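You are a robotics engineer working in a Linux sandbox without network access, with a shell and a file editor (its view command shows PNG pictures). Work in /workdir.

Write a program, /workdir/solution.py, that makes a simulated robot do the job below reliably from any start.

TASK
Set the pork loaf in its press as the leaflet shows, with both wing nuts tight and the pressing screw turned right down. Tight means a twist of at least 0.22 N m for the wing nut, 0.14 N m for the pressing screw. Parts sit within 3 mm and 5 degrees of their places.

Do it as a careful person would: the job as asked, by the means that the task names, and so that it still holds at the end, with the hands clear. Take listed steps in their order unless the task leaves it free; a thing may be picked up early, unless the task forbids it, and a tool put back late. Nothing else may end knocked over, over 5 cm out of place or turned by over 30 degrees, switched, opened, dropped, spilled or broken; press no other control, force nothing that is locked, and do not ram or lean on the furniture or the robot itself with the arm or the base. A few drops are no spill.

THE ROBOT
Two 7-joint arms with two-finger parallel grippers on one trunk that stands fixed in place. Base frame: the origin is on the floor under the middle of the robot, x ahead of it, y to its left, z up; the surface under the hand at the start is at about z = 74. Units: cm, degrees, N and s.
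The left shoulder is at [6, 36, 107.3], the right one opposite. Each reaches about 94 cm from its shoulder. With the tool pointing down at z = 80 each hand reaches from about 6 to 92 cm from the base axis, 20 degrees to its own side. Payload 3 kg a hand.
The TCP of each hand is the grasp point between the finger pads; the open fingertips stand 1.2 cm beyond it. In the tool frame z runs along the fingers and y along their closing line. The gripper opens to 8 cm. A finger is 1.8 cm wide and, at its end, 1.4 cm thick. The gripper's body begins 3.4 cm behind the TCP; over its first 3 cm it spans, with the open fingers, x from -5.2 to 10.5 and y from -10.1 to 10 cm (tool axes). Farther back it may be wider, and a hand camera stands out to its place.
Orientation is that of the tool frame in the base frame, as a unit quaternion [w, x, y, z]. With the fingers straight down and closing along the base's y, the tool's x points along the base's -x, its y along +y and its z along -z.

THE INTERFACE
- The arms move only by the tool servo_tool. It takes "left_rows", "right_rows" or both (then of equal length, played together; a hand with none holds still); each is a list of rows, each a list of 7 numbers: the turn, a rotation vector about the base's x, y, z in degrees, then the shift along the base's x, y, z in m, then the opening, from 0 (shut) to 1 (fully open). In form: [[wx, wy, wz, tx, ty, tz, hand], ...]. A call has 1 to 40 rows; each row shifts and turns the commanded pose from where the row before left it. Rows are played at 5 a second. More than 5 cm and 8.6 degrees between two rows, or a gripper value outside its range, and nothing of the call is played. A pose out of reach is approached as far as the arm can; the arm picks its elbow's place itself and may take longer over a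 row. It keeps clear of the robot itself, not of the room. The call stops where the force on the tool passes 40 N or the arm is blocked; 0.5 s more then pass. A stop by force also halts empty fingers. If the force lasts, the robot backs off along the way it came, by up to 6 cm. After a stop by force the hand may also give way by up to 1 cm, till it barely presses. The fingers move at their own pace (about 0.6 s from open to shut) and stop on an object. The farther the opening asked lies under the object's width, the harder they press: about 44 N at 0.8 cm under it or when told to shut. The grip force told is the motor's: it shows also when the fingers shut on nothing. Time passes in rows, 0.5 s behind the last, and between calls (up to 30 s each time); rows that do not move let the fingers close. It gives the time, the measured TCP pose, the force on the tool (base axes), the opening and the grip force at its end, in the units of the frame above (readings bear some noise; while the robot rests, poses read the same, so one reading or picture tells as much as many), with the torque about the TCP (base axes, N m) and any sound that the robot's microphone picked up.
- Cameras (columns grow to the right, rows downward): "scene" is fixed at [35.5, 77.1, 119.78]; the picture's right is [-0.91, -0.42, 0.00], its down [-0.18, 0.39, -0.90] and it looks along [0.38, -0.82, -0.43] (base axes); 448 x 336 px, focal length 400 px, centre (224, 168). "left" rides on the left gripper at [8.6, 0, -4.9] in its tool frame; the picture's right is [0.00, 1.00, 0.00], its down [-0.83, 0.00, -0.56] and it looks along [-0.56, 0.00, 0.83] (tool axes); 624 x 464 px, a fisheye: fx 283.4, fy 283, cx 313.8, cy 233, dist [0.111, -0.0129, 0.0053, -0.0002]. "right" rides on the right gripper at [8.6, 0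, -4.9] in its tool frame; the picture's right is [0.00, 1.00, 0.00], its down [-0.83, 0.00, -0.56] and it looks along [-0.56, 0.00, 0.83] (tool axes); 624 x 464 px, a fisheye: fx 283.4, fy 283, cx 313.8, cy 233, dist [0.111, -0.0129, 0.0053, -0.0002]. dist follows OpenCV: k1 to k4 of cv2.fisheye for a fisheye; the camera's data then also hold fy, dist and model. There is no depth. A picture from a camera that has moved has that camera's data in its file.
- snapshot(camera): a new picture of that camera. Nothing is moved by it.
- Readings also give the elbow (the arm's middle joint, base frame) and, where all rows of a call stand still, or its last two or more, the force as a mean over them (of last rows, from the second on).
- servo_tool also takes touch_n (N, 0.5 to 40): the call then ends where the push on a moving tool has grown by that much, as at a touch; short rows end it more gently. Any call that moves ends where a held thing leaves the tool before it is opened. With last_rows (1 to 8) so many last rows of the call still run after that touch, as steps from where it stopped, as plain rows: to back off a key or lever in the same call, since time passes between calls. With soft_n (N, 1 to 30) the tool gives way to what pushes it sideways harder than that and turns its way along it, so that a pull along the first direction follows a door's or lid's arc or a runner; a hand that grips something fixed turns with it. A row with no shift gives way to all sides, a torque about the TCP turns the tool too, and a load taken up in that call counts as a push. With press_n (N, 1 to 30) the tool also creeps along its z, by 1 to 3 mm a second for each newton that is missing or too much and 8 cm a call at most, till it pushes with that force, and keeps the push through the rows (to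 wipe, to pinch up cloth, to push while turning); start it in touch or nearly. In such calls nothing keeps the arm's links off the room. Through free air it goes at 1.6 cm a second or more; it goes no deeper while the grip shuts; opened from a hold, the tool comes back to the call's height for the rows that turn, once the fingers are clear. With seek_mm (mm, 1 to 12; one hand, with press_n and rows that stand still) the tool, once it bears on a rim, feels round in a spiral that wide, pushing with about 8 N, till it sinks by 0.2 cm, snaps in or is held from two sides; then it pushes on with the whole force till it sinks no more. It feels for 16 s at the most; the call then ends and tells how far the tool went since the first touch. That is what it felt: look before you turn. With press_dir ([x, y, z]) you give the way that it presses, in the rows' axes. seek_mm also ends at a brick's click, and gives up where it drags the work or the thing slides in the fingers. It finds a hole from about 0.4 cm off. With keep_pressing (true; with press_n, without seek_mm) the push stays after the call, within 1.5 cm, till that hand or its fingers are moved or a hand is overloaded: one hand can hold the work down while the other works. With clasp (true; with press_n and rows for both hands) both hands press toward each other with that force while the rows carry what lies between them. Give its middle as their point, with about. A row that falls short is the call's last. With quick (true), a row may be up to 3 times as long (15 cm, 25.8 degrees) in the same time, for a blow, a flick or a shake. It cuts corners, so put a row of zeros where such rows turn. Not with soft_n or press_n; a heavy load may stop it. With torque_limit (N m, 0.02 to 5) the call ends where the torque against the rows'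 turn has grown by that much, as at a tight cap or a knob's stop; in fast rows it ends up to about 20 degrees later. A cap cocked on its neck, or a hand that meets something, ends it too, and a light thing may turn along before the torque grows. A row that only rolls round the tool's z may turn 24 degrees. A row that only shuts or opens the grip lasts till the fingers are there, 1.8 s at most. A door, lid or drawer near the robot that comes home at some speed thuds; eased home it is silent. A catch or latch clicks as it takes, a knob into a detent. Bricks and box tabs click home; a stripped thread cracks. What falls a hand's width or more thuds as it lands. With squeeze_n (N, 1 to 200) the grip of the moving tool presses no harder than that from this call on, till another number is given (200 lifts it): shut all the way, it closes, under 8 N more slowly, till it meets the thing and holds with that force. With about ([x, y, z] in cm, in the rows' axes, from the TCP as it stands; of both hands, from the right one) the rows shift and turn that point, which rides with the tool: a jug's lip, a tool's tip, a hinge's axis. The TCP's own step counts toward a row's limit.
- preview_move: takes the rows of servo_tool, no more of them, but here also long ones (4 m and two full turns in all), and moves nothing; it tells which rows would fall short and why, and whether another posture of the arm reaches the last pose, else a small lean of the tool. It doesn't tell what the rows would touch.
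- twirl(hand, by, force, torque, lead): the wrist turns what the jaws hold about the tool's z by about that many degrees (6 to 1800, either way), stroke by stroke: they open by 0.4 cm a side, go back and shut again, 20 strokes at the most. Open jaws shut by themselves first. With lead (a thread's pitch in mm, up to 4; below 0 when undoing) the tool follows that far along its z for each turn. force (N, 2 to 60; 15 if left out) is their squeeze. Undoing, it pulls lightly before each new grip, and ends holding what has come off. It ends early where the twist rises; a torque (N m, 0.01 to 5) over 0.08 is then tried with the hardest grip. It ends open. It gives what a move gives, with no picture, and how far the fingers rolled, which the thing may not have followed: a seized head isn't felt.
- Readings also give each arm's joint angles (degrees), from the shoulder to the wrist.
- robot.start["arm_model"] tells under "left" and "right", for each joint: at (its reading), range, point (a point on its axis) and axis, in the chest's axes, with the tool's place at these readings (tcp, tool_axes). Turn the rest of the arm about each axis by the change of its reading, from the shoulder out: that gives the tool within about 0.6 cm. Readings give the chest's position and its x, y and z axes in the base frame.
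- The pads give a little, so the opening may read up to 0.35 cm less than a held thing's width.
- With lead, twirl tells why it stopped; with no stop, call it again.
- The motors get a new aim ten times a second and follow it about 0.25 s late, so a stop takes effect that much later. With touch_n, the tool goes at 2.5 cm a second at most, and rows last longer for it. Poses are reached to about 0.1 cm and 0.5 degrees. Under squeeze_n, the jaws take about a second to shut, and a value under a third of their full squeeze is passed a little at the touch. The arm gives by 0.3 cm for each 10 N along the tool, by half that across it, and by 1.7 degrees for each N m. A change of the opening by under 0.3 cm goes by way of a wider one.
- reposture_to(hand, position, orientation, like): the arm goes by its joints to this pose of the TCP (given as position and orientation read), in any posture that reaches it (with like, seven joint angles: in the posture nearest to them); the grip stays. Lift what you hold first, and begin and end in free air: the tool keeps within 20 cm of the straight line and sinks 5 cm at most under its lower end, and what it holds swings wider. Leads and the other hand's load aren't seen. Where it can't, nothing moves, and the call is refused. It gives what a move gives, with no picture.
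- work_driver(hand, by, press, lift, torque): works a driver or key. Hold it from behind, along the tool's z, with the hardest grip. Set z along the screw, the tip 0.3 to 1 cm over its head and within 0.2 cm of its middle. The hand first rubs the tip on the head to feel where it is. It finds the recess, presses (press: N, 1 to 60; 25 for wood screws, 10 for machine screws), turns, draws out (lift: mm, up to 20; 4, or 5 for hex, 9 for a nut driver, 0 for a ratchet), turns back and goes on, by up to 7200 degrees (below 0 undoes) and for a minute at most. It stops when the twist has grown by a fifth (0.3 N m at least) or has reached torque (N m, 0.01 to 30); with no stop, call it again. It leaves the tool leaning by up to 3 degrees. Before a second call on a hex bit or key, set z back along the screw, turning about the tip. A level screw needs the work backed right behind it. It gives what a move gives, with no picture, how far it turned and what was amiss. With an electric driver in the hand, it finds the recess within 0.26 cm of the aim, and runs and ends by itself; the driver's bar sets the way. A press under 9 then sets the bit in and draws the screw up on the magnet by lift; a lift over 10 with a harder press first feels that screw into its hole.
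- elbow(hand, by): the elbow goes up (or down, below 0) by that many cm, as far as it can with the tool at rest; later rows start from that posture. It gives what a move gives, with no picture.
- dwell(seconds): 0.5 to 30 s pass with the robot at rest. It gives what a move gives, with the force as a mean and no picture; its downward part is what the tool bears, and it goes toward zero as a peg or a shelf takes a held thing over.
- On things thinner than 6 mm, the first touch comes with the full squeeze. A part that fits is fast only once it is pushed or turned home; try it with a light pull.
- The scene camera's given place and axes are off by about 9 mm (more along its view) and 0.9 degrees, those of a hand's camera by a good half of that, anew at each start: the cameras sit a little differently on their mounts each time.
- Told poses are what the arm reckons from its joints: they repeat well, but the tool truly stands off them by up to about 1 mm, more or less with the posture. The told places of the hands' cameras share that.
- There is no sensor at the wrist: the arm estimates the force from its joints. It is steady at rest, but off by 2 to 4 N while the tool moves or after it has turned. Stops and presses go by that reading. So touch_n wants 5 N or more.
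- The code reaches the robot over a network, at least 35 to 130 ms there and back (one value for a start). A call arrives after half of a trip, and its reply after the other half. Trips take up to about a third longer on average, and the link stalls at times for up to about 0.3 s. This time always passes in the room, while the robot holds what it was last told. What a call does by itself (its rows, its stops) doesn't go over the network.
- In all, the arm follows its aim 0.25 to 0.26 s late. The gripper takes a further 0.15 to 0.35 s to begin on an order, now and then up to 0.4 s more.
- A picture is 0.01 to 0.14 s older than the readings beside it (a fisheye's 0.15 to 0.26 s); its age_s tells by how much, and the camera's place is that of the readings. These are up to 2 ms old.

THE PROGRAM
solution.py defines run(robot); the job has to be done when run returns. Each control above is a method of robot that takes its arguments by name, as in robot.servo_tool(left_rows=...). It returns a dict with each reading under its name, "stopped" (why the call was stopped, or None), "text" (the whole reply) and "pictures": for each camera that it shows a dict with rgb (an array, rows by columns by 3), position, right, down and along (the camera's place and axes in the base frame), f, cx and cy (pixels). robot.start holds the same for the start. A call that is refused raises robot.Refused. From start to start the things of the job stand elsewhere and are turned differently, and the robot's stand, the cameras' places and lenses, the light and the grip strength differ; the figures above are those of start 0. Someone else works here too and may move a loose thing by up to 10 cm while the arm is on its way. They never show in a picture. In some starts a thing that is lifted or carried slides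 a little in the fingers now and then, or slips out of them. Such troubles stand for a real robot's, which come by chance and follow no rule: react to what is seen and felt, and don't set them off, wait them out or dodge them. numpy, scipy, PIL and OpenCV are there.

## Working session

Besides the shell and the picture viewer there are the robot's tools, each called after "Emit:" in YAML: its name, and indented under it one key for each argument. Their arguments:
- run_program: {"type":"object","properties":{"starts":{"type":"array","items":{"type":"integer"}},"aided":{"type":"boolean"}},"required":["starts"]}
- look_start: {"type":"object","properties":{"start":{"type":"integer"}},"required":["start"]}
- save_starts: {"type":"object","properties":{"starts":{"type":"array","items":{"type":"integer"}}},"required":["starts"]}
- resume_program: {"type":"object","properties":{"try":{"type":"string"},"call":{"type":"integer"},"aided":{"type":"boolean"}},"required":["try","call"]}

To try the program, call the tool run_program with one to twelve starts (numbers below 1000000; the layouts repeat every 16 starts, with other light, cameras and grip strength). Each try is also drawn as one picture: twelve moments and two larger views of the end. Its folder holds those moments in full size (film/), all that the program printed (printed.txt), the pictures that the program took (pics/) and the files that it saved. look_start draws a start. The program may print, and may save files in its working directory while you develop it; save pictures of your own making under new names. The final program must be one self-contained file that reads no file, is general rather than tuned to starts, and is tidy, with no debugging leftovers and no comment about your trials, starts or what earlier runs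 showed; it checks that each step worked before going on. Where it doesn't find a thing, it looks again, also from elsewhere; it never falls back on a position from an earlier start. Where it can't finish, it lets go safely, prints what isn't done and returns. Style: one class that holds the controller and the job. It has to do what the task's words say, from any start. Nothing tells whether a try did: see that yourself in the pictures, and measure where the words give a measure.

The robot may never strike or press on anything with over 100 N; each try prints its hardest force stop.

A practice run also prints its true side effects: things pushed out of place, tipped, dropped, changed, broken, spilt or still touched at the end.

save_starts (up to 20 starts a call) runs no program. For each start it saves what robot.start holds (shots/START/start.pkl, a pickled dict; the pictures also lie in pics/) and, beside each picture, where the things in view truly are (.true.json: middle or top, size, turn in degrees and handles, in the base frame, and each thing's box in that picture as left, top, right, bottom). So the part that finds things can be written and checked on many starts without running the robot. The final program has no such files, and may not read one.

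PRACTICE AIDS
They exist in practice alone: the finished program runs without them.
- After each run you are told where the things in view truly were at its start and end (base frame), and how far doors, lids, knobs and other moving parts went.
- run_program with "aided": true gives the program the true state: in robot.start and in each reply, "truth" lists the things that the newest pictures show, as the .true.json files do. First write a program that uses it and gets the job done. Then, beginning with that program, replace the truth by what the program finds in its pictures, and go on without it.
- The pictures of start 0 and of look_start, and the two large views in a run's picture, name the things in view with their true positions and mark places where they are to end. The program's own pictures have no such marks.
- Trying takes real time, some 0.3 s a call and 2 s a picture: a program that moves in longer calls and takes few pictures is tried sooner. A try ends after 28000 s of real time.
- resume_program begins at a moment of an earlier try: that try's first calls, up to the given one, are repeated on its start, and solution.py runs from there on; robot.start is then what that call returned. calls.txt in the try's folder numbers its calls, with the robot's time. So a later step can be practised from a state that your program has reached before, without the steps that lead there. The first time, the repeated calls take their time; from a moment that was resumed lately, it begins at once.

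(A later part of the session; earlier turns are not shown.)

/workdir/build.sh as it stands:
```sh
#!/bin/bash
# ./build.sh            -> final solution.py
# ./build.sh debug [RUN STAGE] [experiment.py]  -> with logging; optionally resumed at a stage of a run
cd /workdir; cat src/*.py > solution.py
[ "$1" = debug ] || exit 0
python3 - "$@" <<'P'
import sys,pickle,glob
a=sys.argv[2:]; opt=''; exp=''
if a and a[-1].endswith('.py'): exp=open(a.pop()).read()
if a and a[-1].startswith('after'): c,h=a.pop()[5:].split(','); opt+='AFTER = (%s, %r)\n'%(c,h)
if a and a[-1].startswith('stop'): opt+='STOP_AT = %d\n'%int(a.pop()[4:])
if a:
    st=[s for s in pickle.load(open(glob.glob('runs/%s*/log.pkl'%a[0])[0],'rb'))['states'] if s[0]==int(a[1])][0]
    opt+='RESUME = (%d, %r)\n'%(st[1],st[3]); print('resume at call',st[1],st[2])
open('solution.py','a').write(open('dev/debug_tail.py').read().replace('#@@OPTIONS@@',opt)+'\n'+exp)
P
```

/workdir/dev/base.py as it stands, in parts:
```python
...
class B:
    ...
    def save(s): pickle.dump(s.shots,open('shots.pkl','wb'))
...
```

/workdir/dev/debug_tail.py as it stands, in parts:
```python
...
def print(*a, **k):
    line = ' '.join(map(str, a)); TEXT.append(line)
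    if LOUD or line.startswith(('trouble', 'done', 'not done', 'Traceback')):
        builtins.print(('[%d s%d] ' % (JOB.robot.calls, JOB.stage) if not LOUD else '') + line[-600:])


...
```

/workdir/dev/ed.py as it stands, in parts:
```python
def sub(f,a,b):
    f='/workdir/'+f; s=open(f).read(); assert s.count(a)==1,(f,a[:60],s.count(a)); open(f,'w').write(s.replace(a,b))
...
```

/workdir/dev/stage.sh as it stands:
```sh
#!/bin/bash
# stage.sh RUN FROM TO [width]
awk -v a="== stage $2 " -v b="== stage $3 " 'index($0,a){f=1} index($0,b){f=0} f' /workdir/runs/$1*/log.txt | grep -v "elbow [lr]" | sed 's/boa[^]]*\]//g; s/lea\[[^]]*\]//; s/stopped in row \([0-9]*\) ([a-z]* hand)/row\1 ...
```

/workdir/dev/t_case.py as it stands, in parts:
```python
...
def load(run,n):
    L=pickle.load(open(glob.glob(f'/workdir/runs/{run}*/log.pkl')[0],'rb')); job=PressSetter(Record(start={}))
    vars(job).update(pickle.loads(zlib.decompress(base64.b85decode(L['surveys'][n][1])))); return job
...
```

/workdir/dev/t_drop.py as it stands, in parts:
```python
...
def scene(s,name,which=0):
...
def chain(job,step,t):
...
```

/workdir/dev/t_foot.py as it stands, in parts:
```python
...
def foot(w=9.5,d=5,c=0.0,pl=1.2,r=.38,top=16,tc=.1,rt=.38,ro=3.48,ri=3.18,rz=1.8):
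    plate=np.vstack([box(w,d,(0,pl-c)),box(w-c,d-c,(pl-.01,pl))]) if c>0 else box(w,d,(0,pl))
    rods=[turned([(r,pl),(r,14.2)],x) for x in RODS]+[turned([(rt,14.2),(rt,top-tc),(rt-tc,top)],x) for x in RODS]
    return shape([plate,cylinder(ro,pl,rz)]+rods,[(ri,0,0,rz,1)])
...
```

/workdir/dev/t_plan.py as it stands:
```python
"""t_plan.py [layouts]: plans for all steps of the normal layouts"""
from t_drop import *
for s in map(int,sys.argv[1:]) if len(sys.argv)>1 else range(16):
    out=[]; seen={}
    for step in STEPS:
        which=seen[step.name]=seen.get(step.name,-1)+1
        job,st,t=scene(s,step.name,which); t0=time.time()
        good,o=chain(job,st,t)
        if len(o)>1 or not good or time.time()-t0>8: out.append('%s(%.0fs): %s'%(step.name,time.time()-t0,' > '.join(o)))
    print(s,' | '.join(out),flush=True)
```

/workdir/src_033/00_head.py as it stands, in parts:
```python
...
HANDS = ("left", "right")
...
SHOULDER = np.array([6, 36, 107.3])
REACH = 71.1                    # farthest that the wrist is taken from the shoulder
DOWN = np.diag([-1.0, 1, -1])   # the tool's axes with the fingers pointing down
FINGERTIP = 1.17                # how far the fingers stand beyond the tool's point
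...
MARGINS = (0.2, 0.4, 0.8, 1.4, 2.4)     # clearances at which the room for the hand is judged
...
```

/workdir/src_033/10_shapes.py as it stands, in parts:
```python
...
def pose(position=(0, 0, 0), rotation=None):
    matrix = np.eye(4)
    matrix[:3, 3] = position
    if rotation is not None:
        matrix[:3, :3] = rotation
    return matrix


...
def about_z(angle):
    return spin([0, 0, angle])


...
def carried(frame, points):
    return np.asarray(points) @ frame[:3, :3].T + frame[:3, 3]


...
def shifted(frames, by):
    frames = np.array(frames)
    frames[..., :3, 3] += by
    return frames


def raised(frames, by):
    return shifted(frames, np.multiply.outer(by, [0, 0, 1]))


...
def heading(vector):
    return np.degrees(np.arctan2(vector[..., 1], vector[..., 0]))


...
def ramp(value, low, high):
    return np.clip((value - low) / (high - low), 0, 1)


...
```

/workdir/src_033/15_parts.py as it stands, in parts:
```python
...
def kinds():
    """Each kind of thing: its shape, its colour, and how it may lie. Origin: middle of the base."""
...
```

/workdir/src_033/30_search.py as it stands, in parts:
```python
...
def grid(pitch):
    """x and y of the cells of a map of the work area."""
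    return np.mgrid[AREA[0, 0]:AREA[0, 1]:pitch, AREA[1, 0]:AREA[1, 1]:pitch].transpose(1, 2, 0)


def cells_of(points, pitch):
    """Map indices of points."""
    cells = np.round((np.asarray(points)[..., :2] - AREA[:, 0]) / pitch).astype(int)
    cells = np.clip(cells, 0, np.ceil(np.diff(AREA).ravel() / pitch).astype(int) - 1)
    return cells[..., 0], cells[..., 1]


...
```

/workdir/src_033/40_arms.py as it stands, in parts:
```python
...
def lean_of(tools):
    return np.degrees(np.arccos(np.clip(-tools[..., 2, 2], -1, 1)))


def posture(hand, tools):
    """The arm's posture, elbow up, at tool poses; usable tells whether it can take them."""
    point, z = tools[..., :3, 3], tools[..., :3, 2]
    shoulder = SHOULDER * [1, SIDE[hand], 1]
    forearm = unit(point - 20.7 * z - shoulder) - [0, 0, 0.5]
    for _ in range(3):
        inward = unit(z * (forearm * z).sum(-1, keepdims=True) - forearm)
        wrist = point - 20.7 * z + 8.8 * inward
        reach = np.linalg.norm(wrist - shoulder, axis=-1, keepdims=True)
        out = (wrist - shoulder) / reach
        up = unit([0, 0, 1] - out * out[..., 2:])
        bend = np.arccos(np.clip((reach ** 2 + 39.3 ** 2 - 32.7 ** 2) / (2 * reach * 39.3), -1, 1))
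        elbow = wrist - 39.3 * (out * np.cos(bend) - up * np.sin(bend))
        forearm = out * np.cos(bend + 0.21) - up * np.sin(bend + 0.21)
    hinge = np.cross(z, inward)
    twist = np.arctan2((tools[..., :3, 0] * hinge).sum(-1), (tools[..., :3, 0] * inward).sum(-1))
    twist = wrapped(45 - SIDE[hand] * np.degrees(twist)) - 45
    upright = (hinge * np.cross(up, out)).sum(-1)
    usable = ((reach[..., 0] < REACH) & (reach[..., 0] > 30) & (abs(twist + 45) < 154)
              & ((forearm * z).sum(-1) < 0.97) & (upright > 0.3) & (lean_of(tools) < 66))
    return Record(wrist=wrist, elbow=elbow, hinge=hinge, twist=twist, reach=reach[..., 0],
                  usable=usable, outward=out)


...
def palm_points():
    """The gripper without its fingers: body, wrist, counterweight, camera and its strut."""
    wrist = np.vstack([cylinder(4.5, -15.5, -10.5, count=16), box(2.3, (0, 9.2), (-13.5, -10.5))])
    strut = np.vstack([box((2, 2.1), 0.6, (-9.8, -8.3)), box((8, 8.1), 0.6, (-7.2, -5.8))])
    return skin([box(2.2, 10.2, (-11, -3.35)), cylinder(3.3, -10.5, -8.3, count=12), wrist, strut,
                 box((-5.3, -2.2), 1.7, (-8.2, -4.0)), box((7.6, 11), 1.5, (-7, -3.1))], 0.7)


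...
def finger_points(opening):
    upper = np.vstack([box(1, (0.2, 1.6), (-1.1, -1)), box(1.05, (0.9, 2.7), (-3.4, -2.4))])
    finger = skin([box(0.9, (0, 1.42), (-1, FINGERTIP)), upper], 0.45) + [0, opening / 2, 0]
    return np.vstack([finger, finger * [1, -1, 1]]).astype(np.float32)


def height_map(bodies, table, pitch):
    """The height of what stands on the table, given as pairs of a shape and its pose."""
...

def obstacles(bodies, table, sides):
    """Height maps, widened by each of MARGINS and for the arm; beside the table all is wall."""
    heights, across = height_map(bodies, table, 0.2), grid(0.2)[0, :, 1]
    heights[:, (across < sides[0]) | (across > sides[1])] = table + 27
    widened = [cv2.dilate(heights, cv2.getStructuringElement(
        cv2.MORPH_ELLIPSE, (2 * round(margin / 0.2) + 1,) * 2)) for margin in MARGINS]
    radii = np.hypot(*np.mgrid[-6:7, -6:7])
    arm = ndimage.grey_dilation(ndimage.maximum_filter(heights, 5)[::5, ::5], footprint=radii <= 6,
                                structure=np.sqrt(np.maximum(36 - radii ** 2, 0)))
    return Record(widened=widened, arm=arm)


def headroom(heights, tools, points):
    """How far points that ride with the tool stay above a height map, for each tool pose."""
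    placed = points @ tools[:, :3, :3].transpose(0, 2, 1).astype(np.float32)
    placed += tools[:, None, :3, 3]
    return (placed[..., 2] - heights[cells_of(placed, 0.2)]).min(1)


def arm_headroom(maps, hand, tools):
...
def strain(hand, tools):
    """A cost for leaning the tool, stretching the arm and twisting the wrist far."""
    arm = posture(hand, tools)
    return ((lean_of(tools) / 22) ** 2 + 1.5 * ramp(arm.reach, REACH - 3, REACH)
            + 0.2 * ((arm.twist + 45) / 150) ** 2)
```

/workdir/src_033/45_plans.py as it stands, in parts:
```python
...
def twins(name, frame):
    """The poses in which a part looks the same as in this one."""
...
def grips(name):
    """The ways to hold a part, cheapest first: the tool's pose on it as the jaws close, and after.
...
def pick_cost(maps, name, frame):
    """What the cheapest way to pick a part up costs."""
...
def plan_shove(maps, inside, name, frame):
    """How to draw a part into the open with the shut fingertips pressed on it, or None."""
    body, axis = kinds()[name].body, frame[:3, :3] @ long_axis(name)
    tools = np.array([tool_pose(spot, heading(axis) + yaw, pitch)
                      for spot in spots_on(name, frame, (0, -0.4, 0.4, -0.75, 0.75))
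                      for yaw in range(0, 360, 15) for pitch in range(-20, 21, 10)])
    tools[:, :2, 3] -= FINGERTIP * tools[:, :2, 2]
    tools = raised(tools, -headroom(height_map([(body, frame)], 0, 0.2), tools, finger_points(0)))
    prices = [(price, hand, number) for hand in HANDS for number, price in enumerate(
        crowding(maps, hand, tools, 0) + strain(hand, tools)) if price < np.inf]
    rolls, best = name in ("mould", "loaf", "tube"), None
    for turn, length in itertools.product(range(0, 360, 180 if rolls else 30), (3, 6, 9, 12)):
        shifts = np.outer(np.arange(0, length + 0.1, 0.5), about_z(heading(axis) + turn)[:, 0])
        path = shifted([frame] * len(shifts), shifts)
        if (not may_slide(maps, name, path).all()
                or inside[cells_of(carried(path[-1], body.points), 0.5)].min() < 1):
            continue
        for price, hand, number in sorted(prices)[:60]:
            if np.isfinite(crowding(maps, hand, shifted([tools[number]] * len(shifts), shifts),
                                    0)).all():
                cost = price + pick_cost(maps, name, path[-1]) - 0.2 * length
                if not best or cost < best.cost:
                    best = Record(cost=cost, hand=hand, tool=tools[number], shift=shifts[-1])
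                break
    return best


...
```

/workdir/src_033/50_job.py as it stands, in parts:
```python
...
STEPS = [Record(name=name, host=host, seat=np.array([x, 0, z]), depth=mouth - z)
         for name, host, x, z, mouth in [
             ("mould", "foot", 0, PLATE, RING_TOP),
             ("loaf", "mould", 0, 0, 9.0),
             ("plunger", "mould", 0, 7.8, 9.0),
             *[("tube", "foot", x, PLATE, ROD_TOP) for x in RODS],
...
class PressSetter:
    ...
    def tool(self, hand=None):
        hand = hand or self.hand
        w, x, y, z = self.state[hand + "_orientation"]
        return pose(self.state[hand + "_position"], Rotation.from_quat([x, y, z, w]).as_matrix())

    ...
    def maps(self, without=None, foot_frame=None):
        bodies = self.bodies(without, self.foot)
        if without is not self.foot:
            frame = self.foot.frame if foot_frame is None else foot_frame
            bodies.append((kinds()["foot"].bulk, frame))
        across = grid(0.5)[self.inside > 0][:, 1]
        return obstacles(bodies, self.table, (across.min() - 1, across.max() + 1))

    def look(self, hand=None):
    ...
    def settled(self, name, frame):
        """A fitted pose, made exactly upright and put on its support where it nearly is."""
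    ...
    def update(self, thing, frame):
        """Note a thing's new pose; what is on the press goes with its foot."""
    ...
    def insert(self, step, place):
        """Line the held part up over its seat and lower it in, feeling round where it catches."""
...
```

View /workdir/runs/033_start55/film.png

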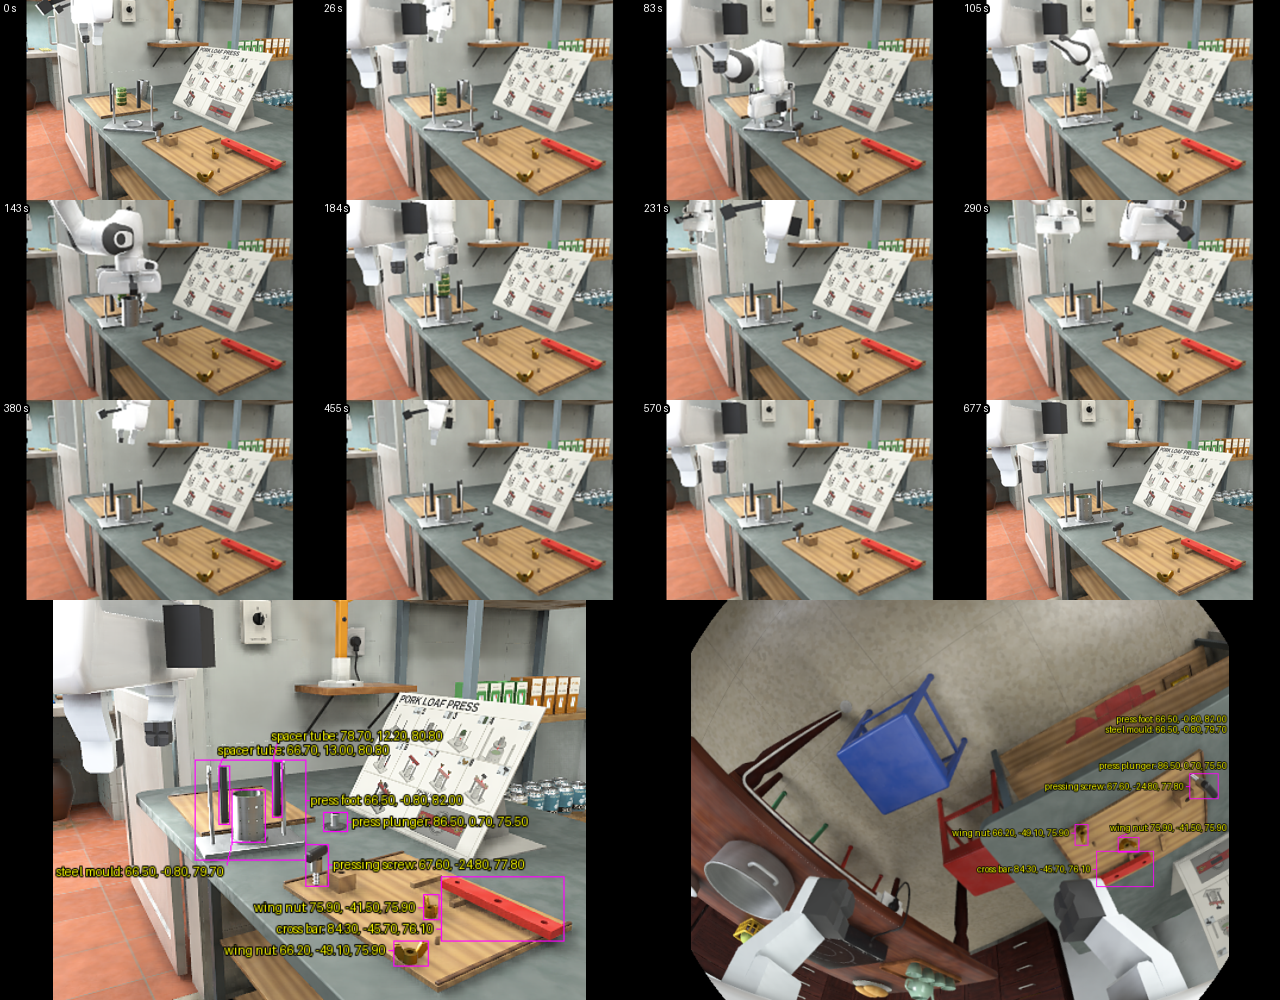

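```bash
cd /workdir/dev && cat > t_moved.py <<'E'
"""t_moved.py N layouts...: parts moved by up to 10 cm: is there still a pick?"""
from t_drop import *
def why(m,name,F):
    out={}
    for hand in HANDS:
        n=[0,0,0]
        for g in grips(name):
            T=twins(name,F)@g.tool; T=raised(T,g.spare); u=posture(hand,T).usable; n[0]+=u.sum()
            if u.any():
                a=arm_headroom(m,hand,T[u]); pal=headroom(m.widened[1],T[u],palm_points())>.25; fin=headroom(m.widened[0],T[u],finger_points(g.opening))>.08
                n[1]+=(pal&fin).sum(); 
                if (pal&fin).any(): n[2]=max(n[2] or -99,a[pal&fin].max())
        out[hand[0]]='reach %d hand-free %d arm %.1f'%tuple(n)
    return out
if __name__=='__main__':
  N=int(sys.argv[1]); bad=tot=0
  for s in map(int,sys.argv[2:]):
    rng=np.random.default_rng(s); seen={}
    for step in STEPS:
        which=seen[step.name]=seen.get(step.name,-1)+1
        if step.name=='tube': continue
        job,st,t=scene(s,step.name,which); m=job.maps(t); F0=t.frame; body=kinds()[t.name].body
        if t.name=='screw' and F0[2,2]>.9 and F0[2,3]>75: continue
        k=0
        for _ in range(200):
            a=rng.uniform(0,360); F=shifted(F0,about_z(a)[:,0]*rng.uniform(4,10)); P=carried(F,body.points)
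            H=m.widened[3][cells_of(P,.2)]
            if np.ptp(H)>.15 or H.max()>75.3 or job.inside[cells_of(P,.5)].min()<1: continue
            F=job.settled(t.name,raised(F,H.max()-P[:,2].min())); tot+=1; k+=1
            if pick_cost(m,t.name,F)>=50: bad+=1; print(s,t.name,F0[:2,3].round(),'->',F[:2,3].round(1),'foot',job.foot.frame[:2,3].round(),why(m,t.name,F),flush=True)
            if k==N: break
  print('bad',bad,'of',tot)
E
(OMP_NUM_THREADS=1 timeout 570 python3 t_moved.py 4 0 1 2 3 4 5 6 7 > /tmp/p0.txt 2>&1 & OMP_NUM_THREADS=1 timeout 570 python3 t_moved.py 4 8 9 10 11 12 13 14 15 > /tmp/p1.txt 2>&1; wait; cat /tmp/p0.txt /tmp/p1.txt | sed "s/'//g; s/reach //g; s/hand-free //g")
```

```text
0 screw [ 62. -16.] -> [ 65.2 -11.8] foot [64.  1.] {l: 34 0 arm 0.0, r: 14 0 arm 0.0}
0 screw [ 62. -16.] -> [ 64.5 -11.7] foot [64.  1.] {l: 34 0 arm 0.0, r: 14 0 arm 0.0}
0 screw [ 62. -16.] -> [ 68.6 -12.2] foot [64.  1.] {l: 12 0 arm 0.0, r: 12 0 arm 0.0}
0 screw [ 62. -16.] -> [ 68.2 -10.7] foot [64.  1.] {l: 28 0 arm 0.0, r: 12 0 arm 0.0}
5 bar [ 86. -34.] -> [ 93.6 -28.7] foot [67. -3.] {l: 0 0 arm 0.0, r: 23 0 arm 0.0}
5 bar [ 86. -34.] -> [ 94.3 -30.1] foot [67. -3.] {l: 0 0 arm 0.0, r: 22 0 arm 0.0}
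6 bar [ 61. -40.] -> [ 61.3 -44.1] foot [67.  9.] {l: 0 0 arm 0.0, r: 336 0 arm 0.0}
6 bar [ 61. -40.] -> [ 63.7 -44.7] foot [67.  9.] {l: 0 0 arm 0.0, r: 349 0 arm 0.0}
6 bar [ 61. -40.] -> [ 69.3 -44.2] foot [67.  9.] {l: 0 0 arm 0.0, r: 393 0 arm 0.0}
6 bar [ 61. -40.] -> [ 60.8 -45.8] foot [67.  9.] {l: 0 0 arm 0.0, r: 322 0 arm 0.0}
7 mould [87. 28.] -> [96.3 28. ] foot [66. -1.] {l: 0 0 arm 0.0, r: 0 0 arm 0.0}
7 mould [87. 28.] -> [96.2 27.4] foot [66. -1.] {l: 0 0 arm 0.0, r: 0 0 arm 0.0}
7 plunger [87. -6.] -> [91.8 -6. ] foot [66. -1.] {l: 0 0 arm 0.0, r: 0 0 arm 0.0}
7 bar [ 84. -46.] -> [ 93.3 -43.6] foot [66. -1.] {l: 0 0 arm 0.0, r: 0 0 arm 0.0}
7 bar [ 84. -46.] -> [ 93.2 -43.9] foot [66. -1.] {l: 0 0 arm 0.0, r: 0 0 arm 0.0}
7 bar [ 84. -46.] -> [ 93.6 -42.3] foot [66. -1.] {l: 0 0 arm 0.0, r: 0 0 arm 0.0}
7 bar [ 84. -46.] -> [ 93.9 -47. ] foot [66. -1.] {l: 0 0 arm 0.0, r: 0 0 arm 0.0}
bad 17 of 200
10 nut [ 60. -43.] -> [ 62.5 -52.8] foot [65. -1.] {l: 0 0 arm 0.0, r: 114 0 arm 0.0}
11 plunger [83. 17.] -> [91.6 22. ] foot [64. -4.] {l: 28 4 arm 1.1, r: 0 0 arm 0.0}
12 nut [ 63. -51.] -> [ 61.5 -55.2] foot [65.  0.] {l: 0 0 arm 0.0, r: 108 0 arm 0.0}
12 nut [ 63. -51.] -> [ 64.7 -57. ] foot [65.  0.] {l: 0 0 arm 0.0, r: 92 0 arm 0.0}
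15 bar [ 82. -27.] -> [ 91. -31.] foot [69.  2.] {l: 0 0 arm 0.0, r: 0 0 arm 0.0}
15 bar [ 82. -27.] -> [ 90.8 -30.7] foot [69.  2.] {l: 0 0 arm 0.0, r: 0 0 arm 0.0}
bad 6 of 203
```

```bash
cd /workdir/dev && cat > /tmp/c55.py <<'E'
import sys; sys.path.insert(0,'/workdir/dev')
from t_moved import *
import t_drop
job,st,t=scene(7,'plunger'); print(job.foot.frame[:3,3],heading(job.foot.frame[:3,0]))
t.frame=pose((86.5,.7,74)); F0=job.foot.frame.copy()
print(why(job.maps(t),'plunger',t.frame))
for dx,dy in [(0,0),(-4,0),(-4,-4),(0,-4),(0,-8),(-4,-8),(0,2),(-5,2),(4,-6),(-30,0)]:
    job.update(job.foot,shifted(F0,[dx,dy,0])); m=job.maps(t); print(dx,dy,why(m,'plunger',t.frame),pick_cost(m,'plunger',t.frame))
E
OMP_NUM_THREADS=1 python3 /tmp/c55.py; python3 - <<'E'
from PIL import Image
ims=[Image.open(f'/workdir/shots/{s}/pics/000_scene.png').convert('RGB').resize((336,252)) for s in range(16)]
S=Image.new('RGB',(336*4,252*4))
for i,m in enumerate(ims): S.paste(m,(336*(i%4),252*(i//4)))
S.save('/workdir/dev/v/a.png')
E
```

```text
[65.94 -0.54 74.  ] -179.6337099406193
{'l': 'reach 0 hand-free 0 arm 0.0', 'r': 'reach 0 hand-free 0 arm 0.0'}
0 0 {'l': 'reach 0 hand-free 0 arm 0.0', 'r': 'reach 0 hand-free 0 arm 0.0'} 50.0
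-4 0 {'l': 'reach 0 hand-free 0 arm 0.0', 'r': 'reach 0 hand-free 0 arm 0.0'} 50.0
-4 -4 {'l': 'reach 0 hand-free 0 arm 0.0', 'r': 'reach 0 hand-free 0 arm 0.0'} 50.0
0 -4 {'l': 'reach 0 hand-free 0 arm 0.0', 'r': 'reach 0 hand-free 0 arm 0.0'} 50.0
0 -8 {'l': 'reach 0 hand-free 0 arm 0.0', 'r': 'reach 0 hand-free 0 arm 0.0'} 50.0
-4 -8 {'l': 'reach 0 hand-free 0 arm 0.0', 'r': 'reach 0 hand-free 0 arm 0.0'} 50.0
0 2 {'l': 'reach 0 hand-free 0 arm 0.0', 'r': 'reach 0 hand-free 0 arm 0.0'} 50.0
-5 2 {'l': 'reach 0 hand-free 0 arm 0.0', 'r': 'reach 0 hand-free 0 arm 0.0'} 50.0
4 -6 {'l': 'reach 0 hand-free 0 arm 0.0', 'r': 'reach 0 hand-free 0 arm 0.0'} 50.0
-30 0 {'l': 'reach 0 hand-free 0 arm 0.0', 'r': 'reach 0 hand-free 0 arm 0.0'} 50.0
```

View /workdir/dev/v/a.png

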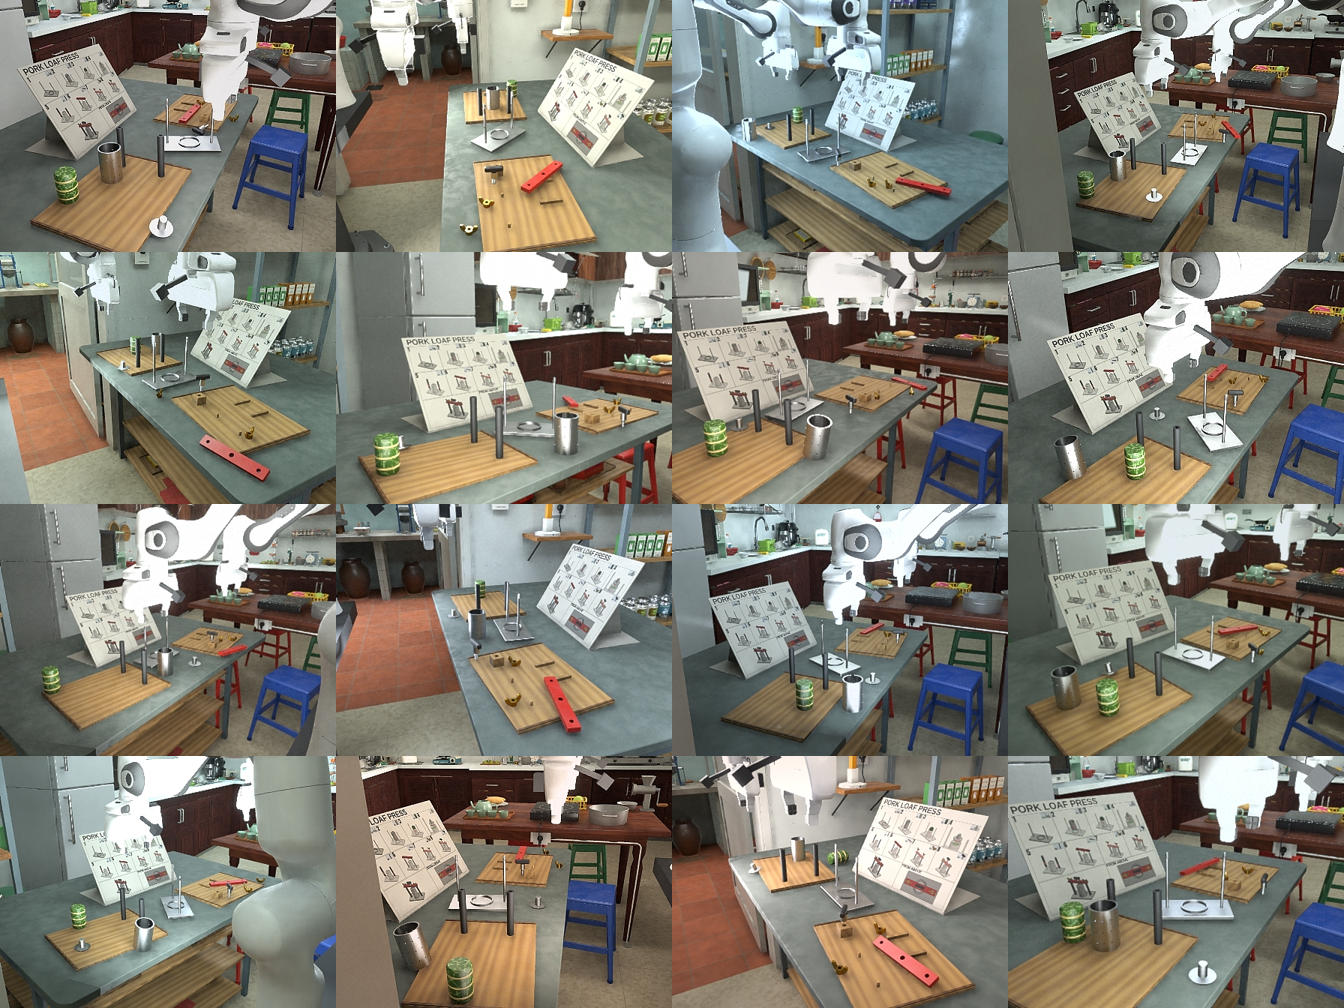

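```bash
cd /workdir/dev && cat > /tmp/c55.py <<'E'
import sys; sys.path.insert(0,'/workdir/dev')
from t_moved import *
F=pose((86.5,.7,74))
for hand in HANDS:
  for g in grips('plunger'):
    if g.price<2.1 and 25<lean_of(g.tool)<66:
        T=twins('plunger',F)@g.tool; p=posture(hand,T); i=p.reach.argmin()
        print(hand,g.tool[2,3],'lean %.0f'%lean_of(g.tool),'cam up' if g.tool[2,0]>0 else 'cam dn','reach %.2f twist %.0f'%(p.reach[i],p.twist[i]),p.usable[i],'wrist',p.wrist[i])
import json
am=pickle.load(open('/workdir/shots/7/start.pkl','rb'))['arm_model']['left']; print(am if len(str(am))<1500 else str(am)[:1500])
E
OMP_NUM_THREADS=1 python3 /tmp/c55.py | awk '!s[$0]++' | head -40
```

```text
left 2.75 lean 30 cam dn reach 71.99 twist 6 False wrist [69.99  7.74 90.3 ]
left 2.75 lean 30 cam up reach 71.99 twist -174 False wrist [69.99  7.74 90.3 ]
left 2.75 lean 40 cam dn reach 70.88 twist 12 False wrist [68.46  9.28 87.08]
left 2.75 lean 40 cam up reach 70.88 twist -168 False wrist [68.46  9.28 87.08]
left 2.75 lean 60 cam dn reach 72.00 twist 112 False wrist [69.08  5.89 89.99]
left 2.75 lean 50 cam dn reach 71.98 twist 91 False wrist [69.43  6.62 90.14]
left 2.75 lean 50 cam up reach 71.98 twist -89 False wrist [69.43  6.62 90.14]
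left 2.75 lean 60 cam up reach 72.00 twist -68 False wrist [69.08  5.89 89.99]
left 2.1 lean 30 cam dn reach 72.14 twist 6 False wrist [69.98  7.73 89.65]
left 2.1 lean 30 cam up reach 72.14 twist -174 False wrist [69.98  7.73 89.65]
left 2.1 lean 40 cam dn reach 71.06 twist 12 False wrist [68.45  9.27 86.43]
left 2.1 lean 40 cam up reach 71.06 twist -168 False wrist [68.45  9.27 86.43]
left 2.1 lean 60 cam dn reach 72.10 twist 111 False wrist [68.98  5.95 89.2 ]
left 2.1 lean 50 cam dn reach 72.07 twist 89 False wrist [69.3   6.6  89.34]
left 2.1 lean 50 cam up reach 72.07 twist -91 False wrist [69.3   6.6  89.34]
left 2.1 lean 60 cam up reach 72.10 twist -69 False wrist [68.98  5.95 89.2 ]
right 2.75 lean 30 cam dn reach 72.55 twist 8 False wrist [70.07 -6.52 90.32]
right 2.75 lean 30 cam up reach 72.55 twist -172 False wrist [70.07 -6.52 90.32]
right 2.75 lean 40 cam dn reach 71.43 twist 14 False wrist [68.56 -8.05 87.11]
right 2.75 lean 40 cam up reach 71.43 twist -166 False wrist [68.56 -8.05 87.11]
right 2.75 lean 60 cam dn reach 72.21 twist -104 False wrist [70.67 -9.64 88.93]
right 2.75 lean 50 cam dn reach 72.16 twist 81 False wrist [68.53 -4.96 89.03]
right 2.75 lean 50 cam up reach 72.16 twist -99 False wrist [68.53 -4.96 89.03]
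right 2.75 lean 60 cam up reach 72.21 twist 76 False wrist [70.67 -9.64 88.93]
right 2.1 lean 30 cam dn reach 72.70 twist 8 False wrist [70.08 -6.52 89.67]
right 2.1 lean 30 cam up reach 72.70 twist -172 False wrist [70.08 -6.52 89.67]
right 2.1 lean 40 cam dn reach 71.61 twist 14 False wrist [68.54 -8.02 86.46]
right 2.1 lean 40 cam up reach 71.61 twist -166 False wrist [68.54 -8.02 86.46]
right 2.1 lean 60 cam dn reach 72.19 twist -99 False wrist [70.37 -9.87 87.68]
right 2.1 lean 50 cam dn reach 72.27 twist 80 False wrist [68.38 -4.89 88.19]
right 2.1 lean 50 cam up reach 72.27 twist -100 False wrist [68.38 -4.89 88.19]
right 2.1 lean 60 cam up reach 72.19 twist 81 False wrist [70.37 -9.87 87.68]
{'at': [15.72, 15.01, 4.94, 105.06, -1.48, 59.99, 21.23], 'range': [[-164.0, 164.0], [-99.0, 99.0], [-164.0, 164.0], [6.0, 174.0], [-164.0, 164.0], [-33.0, 179.0], [-209.0, 119.0]], 'point': [[6.0, 36.0, 0.0], [6.0, 36.0, 0.0], [13.88, 33.78, 30.52], [21.33, 30.95, 28.39], [56.24, 17.61, 16.33], [56.24, 17.61, 16.33], [64.44, 14.42, 5.63]], 'axis': [[0.0, 0.0, -1.0], [0.271, 0.9626, 0.0], [-0.2492, 0.0702, -0.9659], [0.3501, 0.9364, -0.0223], [-0.8072, 0.3137, 0.5001], [0.3622, 0.9321, 0.0], [0.0, 0.0, 1.0]], 'slides': [False, False, False, False, False, False, False], 'tcp': [64.44, 14.42, -4.37], 'tool_axes': [[-1.0, 0.0002, 0.0], [0.0002, 1.0, 0.0], [0.0, 0.0, -1.0]]}
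```

```bash
cd /workdir && python3 - <<'E'
import sys; sys.path.insert(0,'dev')
from ed import *
A='src/40_arms.py'
sub('src/00_head.py','''REACH = 71.1                    # farthest that the wrist is taken from the shoulder
''','''REACH, STRETCH = 71.1, 71.6     # how far the wrist is taken from the shoulder, and at need
''')
sub(A,'(reach[..., 0] < REACH)','(reach[..., 0] < STRETCH)')
sub(A,'''              & ((forearm * z).sum(-1) < 0.97) & (upright > 0.3) & (lean_of(tools) < 66))
''','''              & (np.where(upright > 0.9, 0.99, 0.97) > (forearm * z).sum(-1))
              & (upright > 0.3) & (lean_of(tools) < 66))
''')
sub(A,'''            + 0.2 * ((arm.twist + 45) / 150) ** 2)''','''            + 20 * ramp(arm.reach, REACH, STRETCH) + 0.2 * ((arm.twist + 45) / 150) ** 2)''')
sub(A,'''def obstacles(bodies, table, sides):
    """Height maps, widened by each of MARGINS and for the arm; beside the table all is wall."""
    heights, across = height_map(bodies, table, 0.2), grid(0.2)[0, :, 1]
    heights[:, (across < sides[0]) | (across > sides[1])] = table + 27
''','''def obstacles(bodies, table, wall):
    """Height maps, widened by each of MARGINS and for the arm; left of this y there is a wall."""
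    heights = height_map(bodies, table, 0.2)
    heights[:, grid(0.2)[0, :, 1] > wall] = table + 27
''')
sub(J,'''        across = grid(0.5)[self.inside > 0][:, 1]
        return obstacles(bodies, self.table, (across.min() - 1, across.max() + 1))
''','''        return obstacles(bodies, self.table, grid(0.5)[self.inside > 0][:, 1].max() + 1)
''')
sub('src/45_plans.py','for pitch in range(-20, 21, 10)])','for pitch in range(-40, 41, 10)])')
sub('src/45_plans.py','''    tools[:, :2, 3] -= FINGERTIP * tools[:, :2, 2]
''','''    edges = np.sign(tools[:, 2, :1].round(3)) * tools[:, :2, 0]
    tools[:, :2, 3] -= FINGERTIP * tools[:, :2, 2] - 0.9 * edges
''')
E
cd dev; (OMP_NUM_THREADS=1 python3 t_plan.py 0 1 2 3 4 5 6 7 > /tmp/p0.txt 2>&1 & OMP_NUM_THREADS=1 python3 t_plan.py 8 9 10 11 12 13 14 15 > /tmp/p1.txt 2>&1; wait; cat /tmp/p0.txt /tmp/p1.txt | grep -v "^[0-9]* $")
cat > /tmp/c55.py <<'E'
import sys; sys.path.insert(0,'/workdir/dev')
from t_moved import *
for xy in [(86.5,.7),(87.3,0),(88.5,0),(91.8,-6)]:
    job,st,t=scene(7,'plunger'); t.frame=pose((*xy,74)); print(xy,why(job.maps(t),'plunger',t.frame),chain(job,st,t),flush=True)
job,st,t=scene(7,'bar'); t.frame=job.settled('bar',pose((93.3,-43.6,74),about_z(-83))); print(chain(job,st,t))
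job,st,t=scene(5,'bar'); t.frame=job.settled('bar',pose((93.6,-28.7,74),about_z(-40))); print(chain(job,st,t))
E
OMP_NUM_THREADS=1 python3 /tmp/c55.py
```

```text
0 screw(8s): r4/13 c47 T97 r0.9 w5.2 > r7/7 c30 T97 r0.8 w5.2 > r37/60 c15 T0 w5.2
4 bar(1s): l18/11 c20 T0 r0.7 w2.8 > l0/0 c0 T0 w2.8
7 mould(3s): l19/30 c13 T0 w5.8 > r0/0 c0 T0 w5.8
14 loaf(9s): l41/50 c21 T0 r3.3 w4.8 | bar(1s): r9/11 c13 T0 r0.7 w2.8 > r0/0 c0 T0 w2.8
(86.5, 0.7) {'l': 'reach 34 hand-free 0 arm 0.0', 'r': 'reach 16 hand-free 8 arm -3.1'} (False, ['NONE pick50'])
(87.3, 0) {'l': 'reach 0 hand-free 0 arm 0.0', 'r': 'reach 0 hand-free 0 arm 0.0'} (False, ['NONE pick50'])
(88.5, 0) {'l': 'reach 0 hand-free 0 arm 0.0', 'r': 'reach 0 hand-free 0 arm 0.0'} (False, ['NONE pick50'])
(91.8, -6) {'l': 'reach 0 hand-free 0 arm 0.0', 'r': 'reach 0 hand-free 0 arm 0.0'} (False, ['NONE pick50'])
(False, ['SHOVE r30 [-1.  6.] c52 3s', 'SHOVE r40 [  1. -12.] c52 3s', 'SHOVE r40 [-1. 12.] c52 2s', 'SHOVE r40 [  1. -12.] c52 3s', 'SHOVE r40 [-1. 12.] c52 2s'])
(True, ['r30/30 c39 T0 r0.9 ROUGH5.1', 'l0/0 c0 T0 w2.8'])
```

```bash
cd /workdir && ./build.sh debug stop4
```

```text
(no output)
```

Emit:
run_program:
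  starts: [62,48]
  aided: true

```text
start 62: the program ran to its end; ended at 209 s after 95 calls; force stops 0; side effects: none; picture: runs/034_start62/film.png
truly, at the start (base frame, cm): press foot middle [77.2, 8.0, 82.0], turned 87.0 degrees; steel mould middle [76.7, 47.0, 79.3], turned -60.0 degrees; wrapped pork loaf middle [90.0, 36.8, 76.4], turned -89.0 degrees; press plunger middle [57.2, 44.5, 76.0], turned 165.0 degrees; cross bar middle [71.4, -27.5, 75.9], turned 95.0 degrees; spacer tube middle [63.9, 28.4, 80.8], turned -94.0 degrees; spacer tube middle [75.9, 27.5, 80.8], turned -94.0 degrees; wing nut middle [74.0, -14.9, 75.9], turned -82.0 degrees; wing nut middle [57.8, -23.2, 75.9], turned -65.0 degrees; pressing screw middle [67.1, -8.4, 77.8], turned 50.0 degrees; bamboo board middle [70.7, 38.4, 75.9], turned -94.0 degrees; bamboo board middle [70.1, -21.8, 75.7], turned -100.0 degrees
truly, at the end (base frame, cm): press foot middle [67.5, 7.0, 82.0], turned 130.0 degrees; steel mould middle [67.5, 6.9, 79.7], turned -102.0 degrees; wrapped pork loaf middle [67.4, 6.7, 79.1], turned -61.0 degrees; press plunger middle [57.2, 44.5, 76.0], turned 165.0 degrees; cross bar middle [71.4, -27.5, 75.9], turned 95.0 degrees; spacer tube middle [63.9, 28.4, 80.8], turned -94.0 degrees; spacer tube middle [75.9, 27.5, 80.8], turned -94.0 degrees; wing nut middle [74.0, -14.9, 75.9], turned -82.0 degrees; wing nut middle [57.8, -23.2, 75.9], turned -65.0 degrees; pressing screw middle [67.1, -8.4, 77.8], turned 50.0 degrees; bamboo board middle [70.1, -21.8, 75.7], turned -100.0 degrees
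[68 s3] trouble: the loaf is not seen to sit where it should
[95 s4] Traceback (most recent call last):
  File "solution.py", line 2282, in run
    (EXPERIMENT if 'EXPERIMENT' in globals() else Debug.run)(job)
    ~~~~~~~~~~~~~~~~~~~~~~~~~~~~~~~~~~~~~~~~~~~~~~~~~~~~~~~~^^^^^
  File "solution.py", line 2089, in run
    self.persist(*job)
    ~~~~~~~~~~~~^^^^^^
  File "solution.py", line 2259, in persist
    raise SystemExit
SystemExit

start 48: the program ran to its end; ended at 148 s after 68 calls; force stops 0; side effects: none; picture: runs/034_start48/film.png
truly, at the start (base frame, cm): press foot middle [63.9, -1.7, 82.0], turned 24.0 degrees; steel mould middle [75.9, 24.0, 79.3], turned 18.0 degrees; wrapped pork loaf middle [80.3, 35.6, 78.7], turned -158.0 degrees; press plunger middle [56.0, 35.2, 75.9], turned 47.0 degrees; cross bar middle [72.0, -24.6, 75.4], turned 90.0 degrees; spacer tube middle [64.4, 18.0, 80.8], turned -90.0 degrees; spacer tube middle [76.4, 18.0, 80.8], turned -90.0 degrees; wing nut middle [55.7, -27.3, 75.1], turned 36.0 degrees; wing nut middle [71.8, -37.3, 75.9], turned -168.0 degrees; pressing screw middle [63.4, -13.4, 75.4], turned 152.0 degrees; bamboo board middle [71.0, -31.0, 75.7], turned -90.0 degrees; bamboo board middle [70.4, 28.5, 75.9], turned -90.0 degrees
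truly, at the end (base frame, cm): press foot middle [62.8, 0.8, 82.0], turned 25.0 degrees; steel mould middle [62.9, 0.7, 79.7], turned -146.0 degrees; wrapped pork loaf middle [62.9, 0.7, 79.1], turned 148.0 degrees; press plunger middle [56.0, 35.2, 75.9], turned 47.0 degrees; cross bar middle [72.0, -24.6, 75.4], turned 90.0 degrees; spacer tube middle [64.4, 18.0, 80.8], turned -90.0 degrees; spacer tube middle [76.4, 18.0, 80.8], turned -90.0 degrees; wing nut middle [55.7, -27.3, 75.1], turned 36.0 degrees; wing nut middle [71.8, -37.3, 75.9], turned -168.0 degrees; pressing screw middle [63.4, -13.4, 75.4], turned 152.0 degrees; bamboo board middle [70.4, 28.5, 75.9], turned -90.0 degrees; bamboo board middle [71.0, -31.0, 75.7], turned -90.0 degrees; leaflet middle [102.2, 0.3, 87.3], turned -85.0 degrees
[68 s4] Traceback (most recent call last):
  File "solution.py", line 2282, in run
    (EXPERIMENT if 'EXPERIMENT' in globals() else Debug.run)(job)
    ~~~~~~~~~~~~~~~~~~~~~~~~~~~~~~~~~~~~~~~~~~~~~~~~~~~~~~~~^^^^^
  File "solution.py", line 2089, in run
    self.persist(*job)
    ~~~~~~~~~~~~^^^^^^
  File "solution.py", line 2259, in persist
    raise SystemExit
SystemExit
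```

```bash
cd /workdir; dev/stage.sh 034_start62 3 4 150 | grep -v "fit#" | head -20; dev/stage.sh 034_start48 1 2 330 | head -24
```

```text
[51 t123] == stage 3 install loaf
[51 t123]  pick loaf left cost 15.3 lean 30 grip [0. 0. 7.] 4.84 skew 0  final True
[55 t141]    play {'touch_n': 7.0} l p[86.81 36.67 76.3 ] F[2.3 1.6 0.4] Tz0.00 w6.31  
[56 t143]    shut l p[86.8  36.66 76.27] F[1.1 0.6 0.5] Tz0.02 w4.67 G44
[57 t146]    play {'touch_n': 15.0} l p[86.77 36.71 80.31] F[-1.7  1.2 -5.8] Tz-0.18 w4.67  
[57 t146]  picked l p[86.77 36.71 80.31] F[-1.7  1.2 -5.8] Tz-0.18 w4.67
[60 t152]    aim [67.63  6.92 75.36] n 183  hold [6.19 0.09 3.45] part [ 0.14 -0.06 11.73] lean 1.3
[62 t155]    aim [67.65  6.89 75.3 ] n 152  hold [6.22 0.14 3.46] part [0.   0.06 9.91] lean 0.1
[64 t161]    play {'touch_n': 8.0} l p[67.6   6.82 89.65] F[ 0.1  0.5 -0.5] Tz-0.02 w4.67  
[65 t163]    play {'touch_n': 10.0} l p[67.6   6.81 85.87] F[ 1.4  0.4 -1.1] Tz-0.06 w4.67  
[65 t163]    letgo loaf part [67.68  6.82 78.75] seat [67.65  6.89 75.3 ] l p[67.6   6.81 85.87] F[ 1.4  0.4 -1.1] Tz-0.06 w4.67
trouble: the loaf is not seen to sit where it should
[95 t209] survey v24 4s table 73.97    foo[67.6  7.1 82. ] bar[ 71.5 -27.4  75.9]T21 loa[67.5  6.8 79.2] tub[76.  27.4 80.8] tub[64.  28.4 80.8] nut[ 
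Traceback (most recent call last):
  File "solution.py", line 2282, in run
    (EXPERIMENT if 'EXPERIMENT' in globals() else Debug.run)(job)
    ~~~~~~~~~~~~~~~~~~~~~~~~~~~~~~~~~~~~~~~~~~~~~~~~~~~~~~~~^^^^^
  File "solution.py", line 2089, in run
    self.persist(*job)
    ~~~~~~~~~~~~^^^^^^
[0 t0] == stage 1 slide_foot
[23 t28] survey v0 39s table 73.95    foo[63.9 -1.7 82. ] bar[ 72.  -24.6  75.4] loa[80.2 35.6 78.7] tub[64.4 18.  80.8] tub[76.4 18.1 80.8] nut[ 55.7 -27.4  75.1] nut[ 71.8 -37.4  75.9] scr[ 63.4 -13.5  75.5]T106 plu[56.  35.3 76.1]T11 mou[75.9 24.1 79.3] rac[ 71.7 -30.4  76.1]
      fit#0 v14 foot 0.74 d[-0.04 -0.03 -0.03] r[-0.1 -0.1 -0.1]
      fit#1 v14 screw 0.58 d[ 0.1   0.03 -0.17] r[-1.1  0.7 -0.7]
[27 t69]    play {'touch_n': 10.0} r p[63.88 -1.73 78.02] F[-0.3 -0.6 -0.3] Tz0.09 w8.00  
[29 t73]    play {'touch_n': 7.0} r p[63.93 -1.71 76.43] F[ 1.5 -1.3 -0.1] Tz0.18 w8.00 row13: touch
[31 t76]    shut r p[63.92 -1.74 76.57] F[ 1.1 -1.4  0.5] Tz0.21 w7.08 G34
      fit#2 v15 foot 0.76 d[-0.15 -0.2  -0.03] r[-0.1 -0.1  1.5]
```

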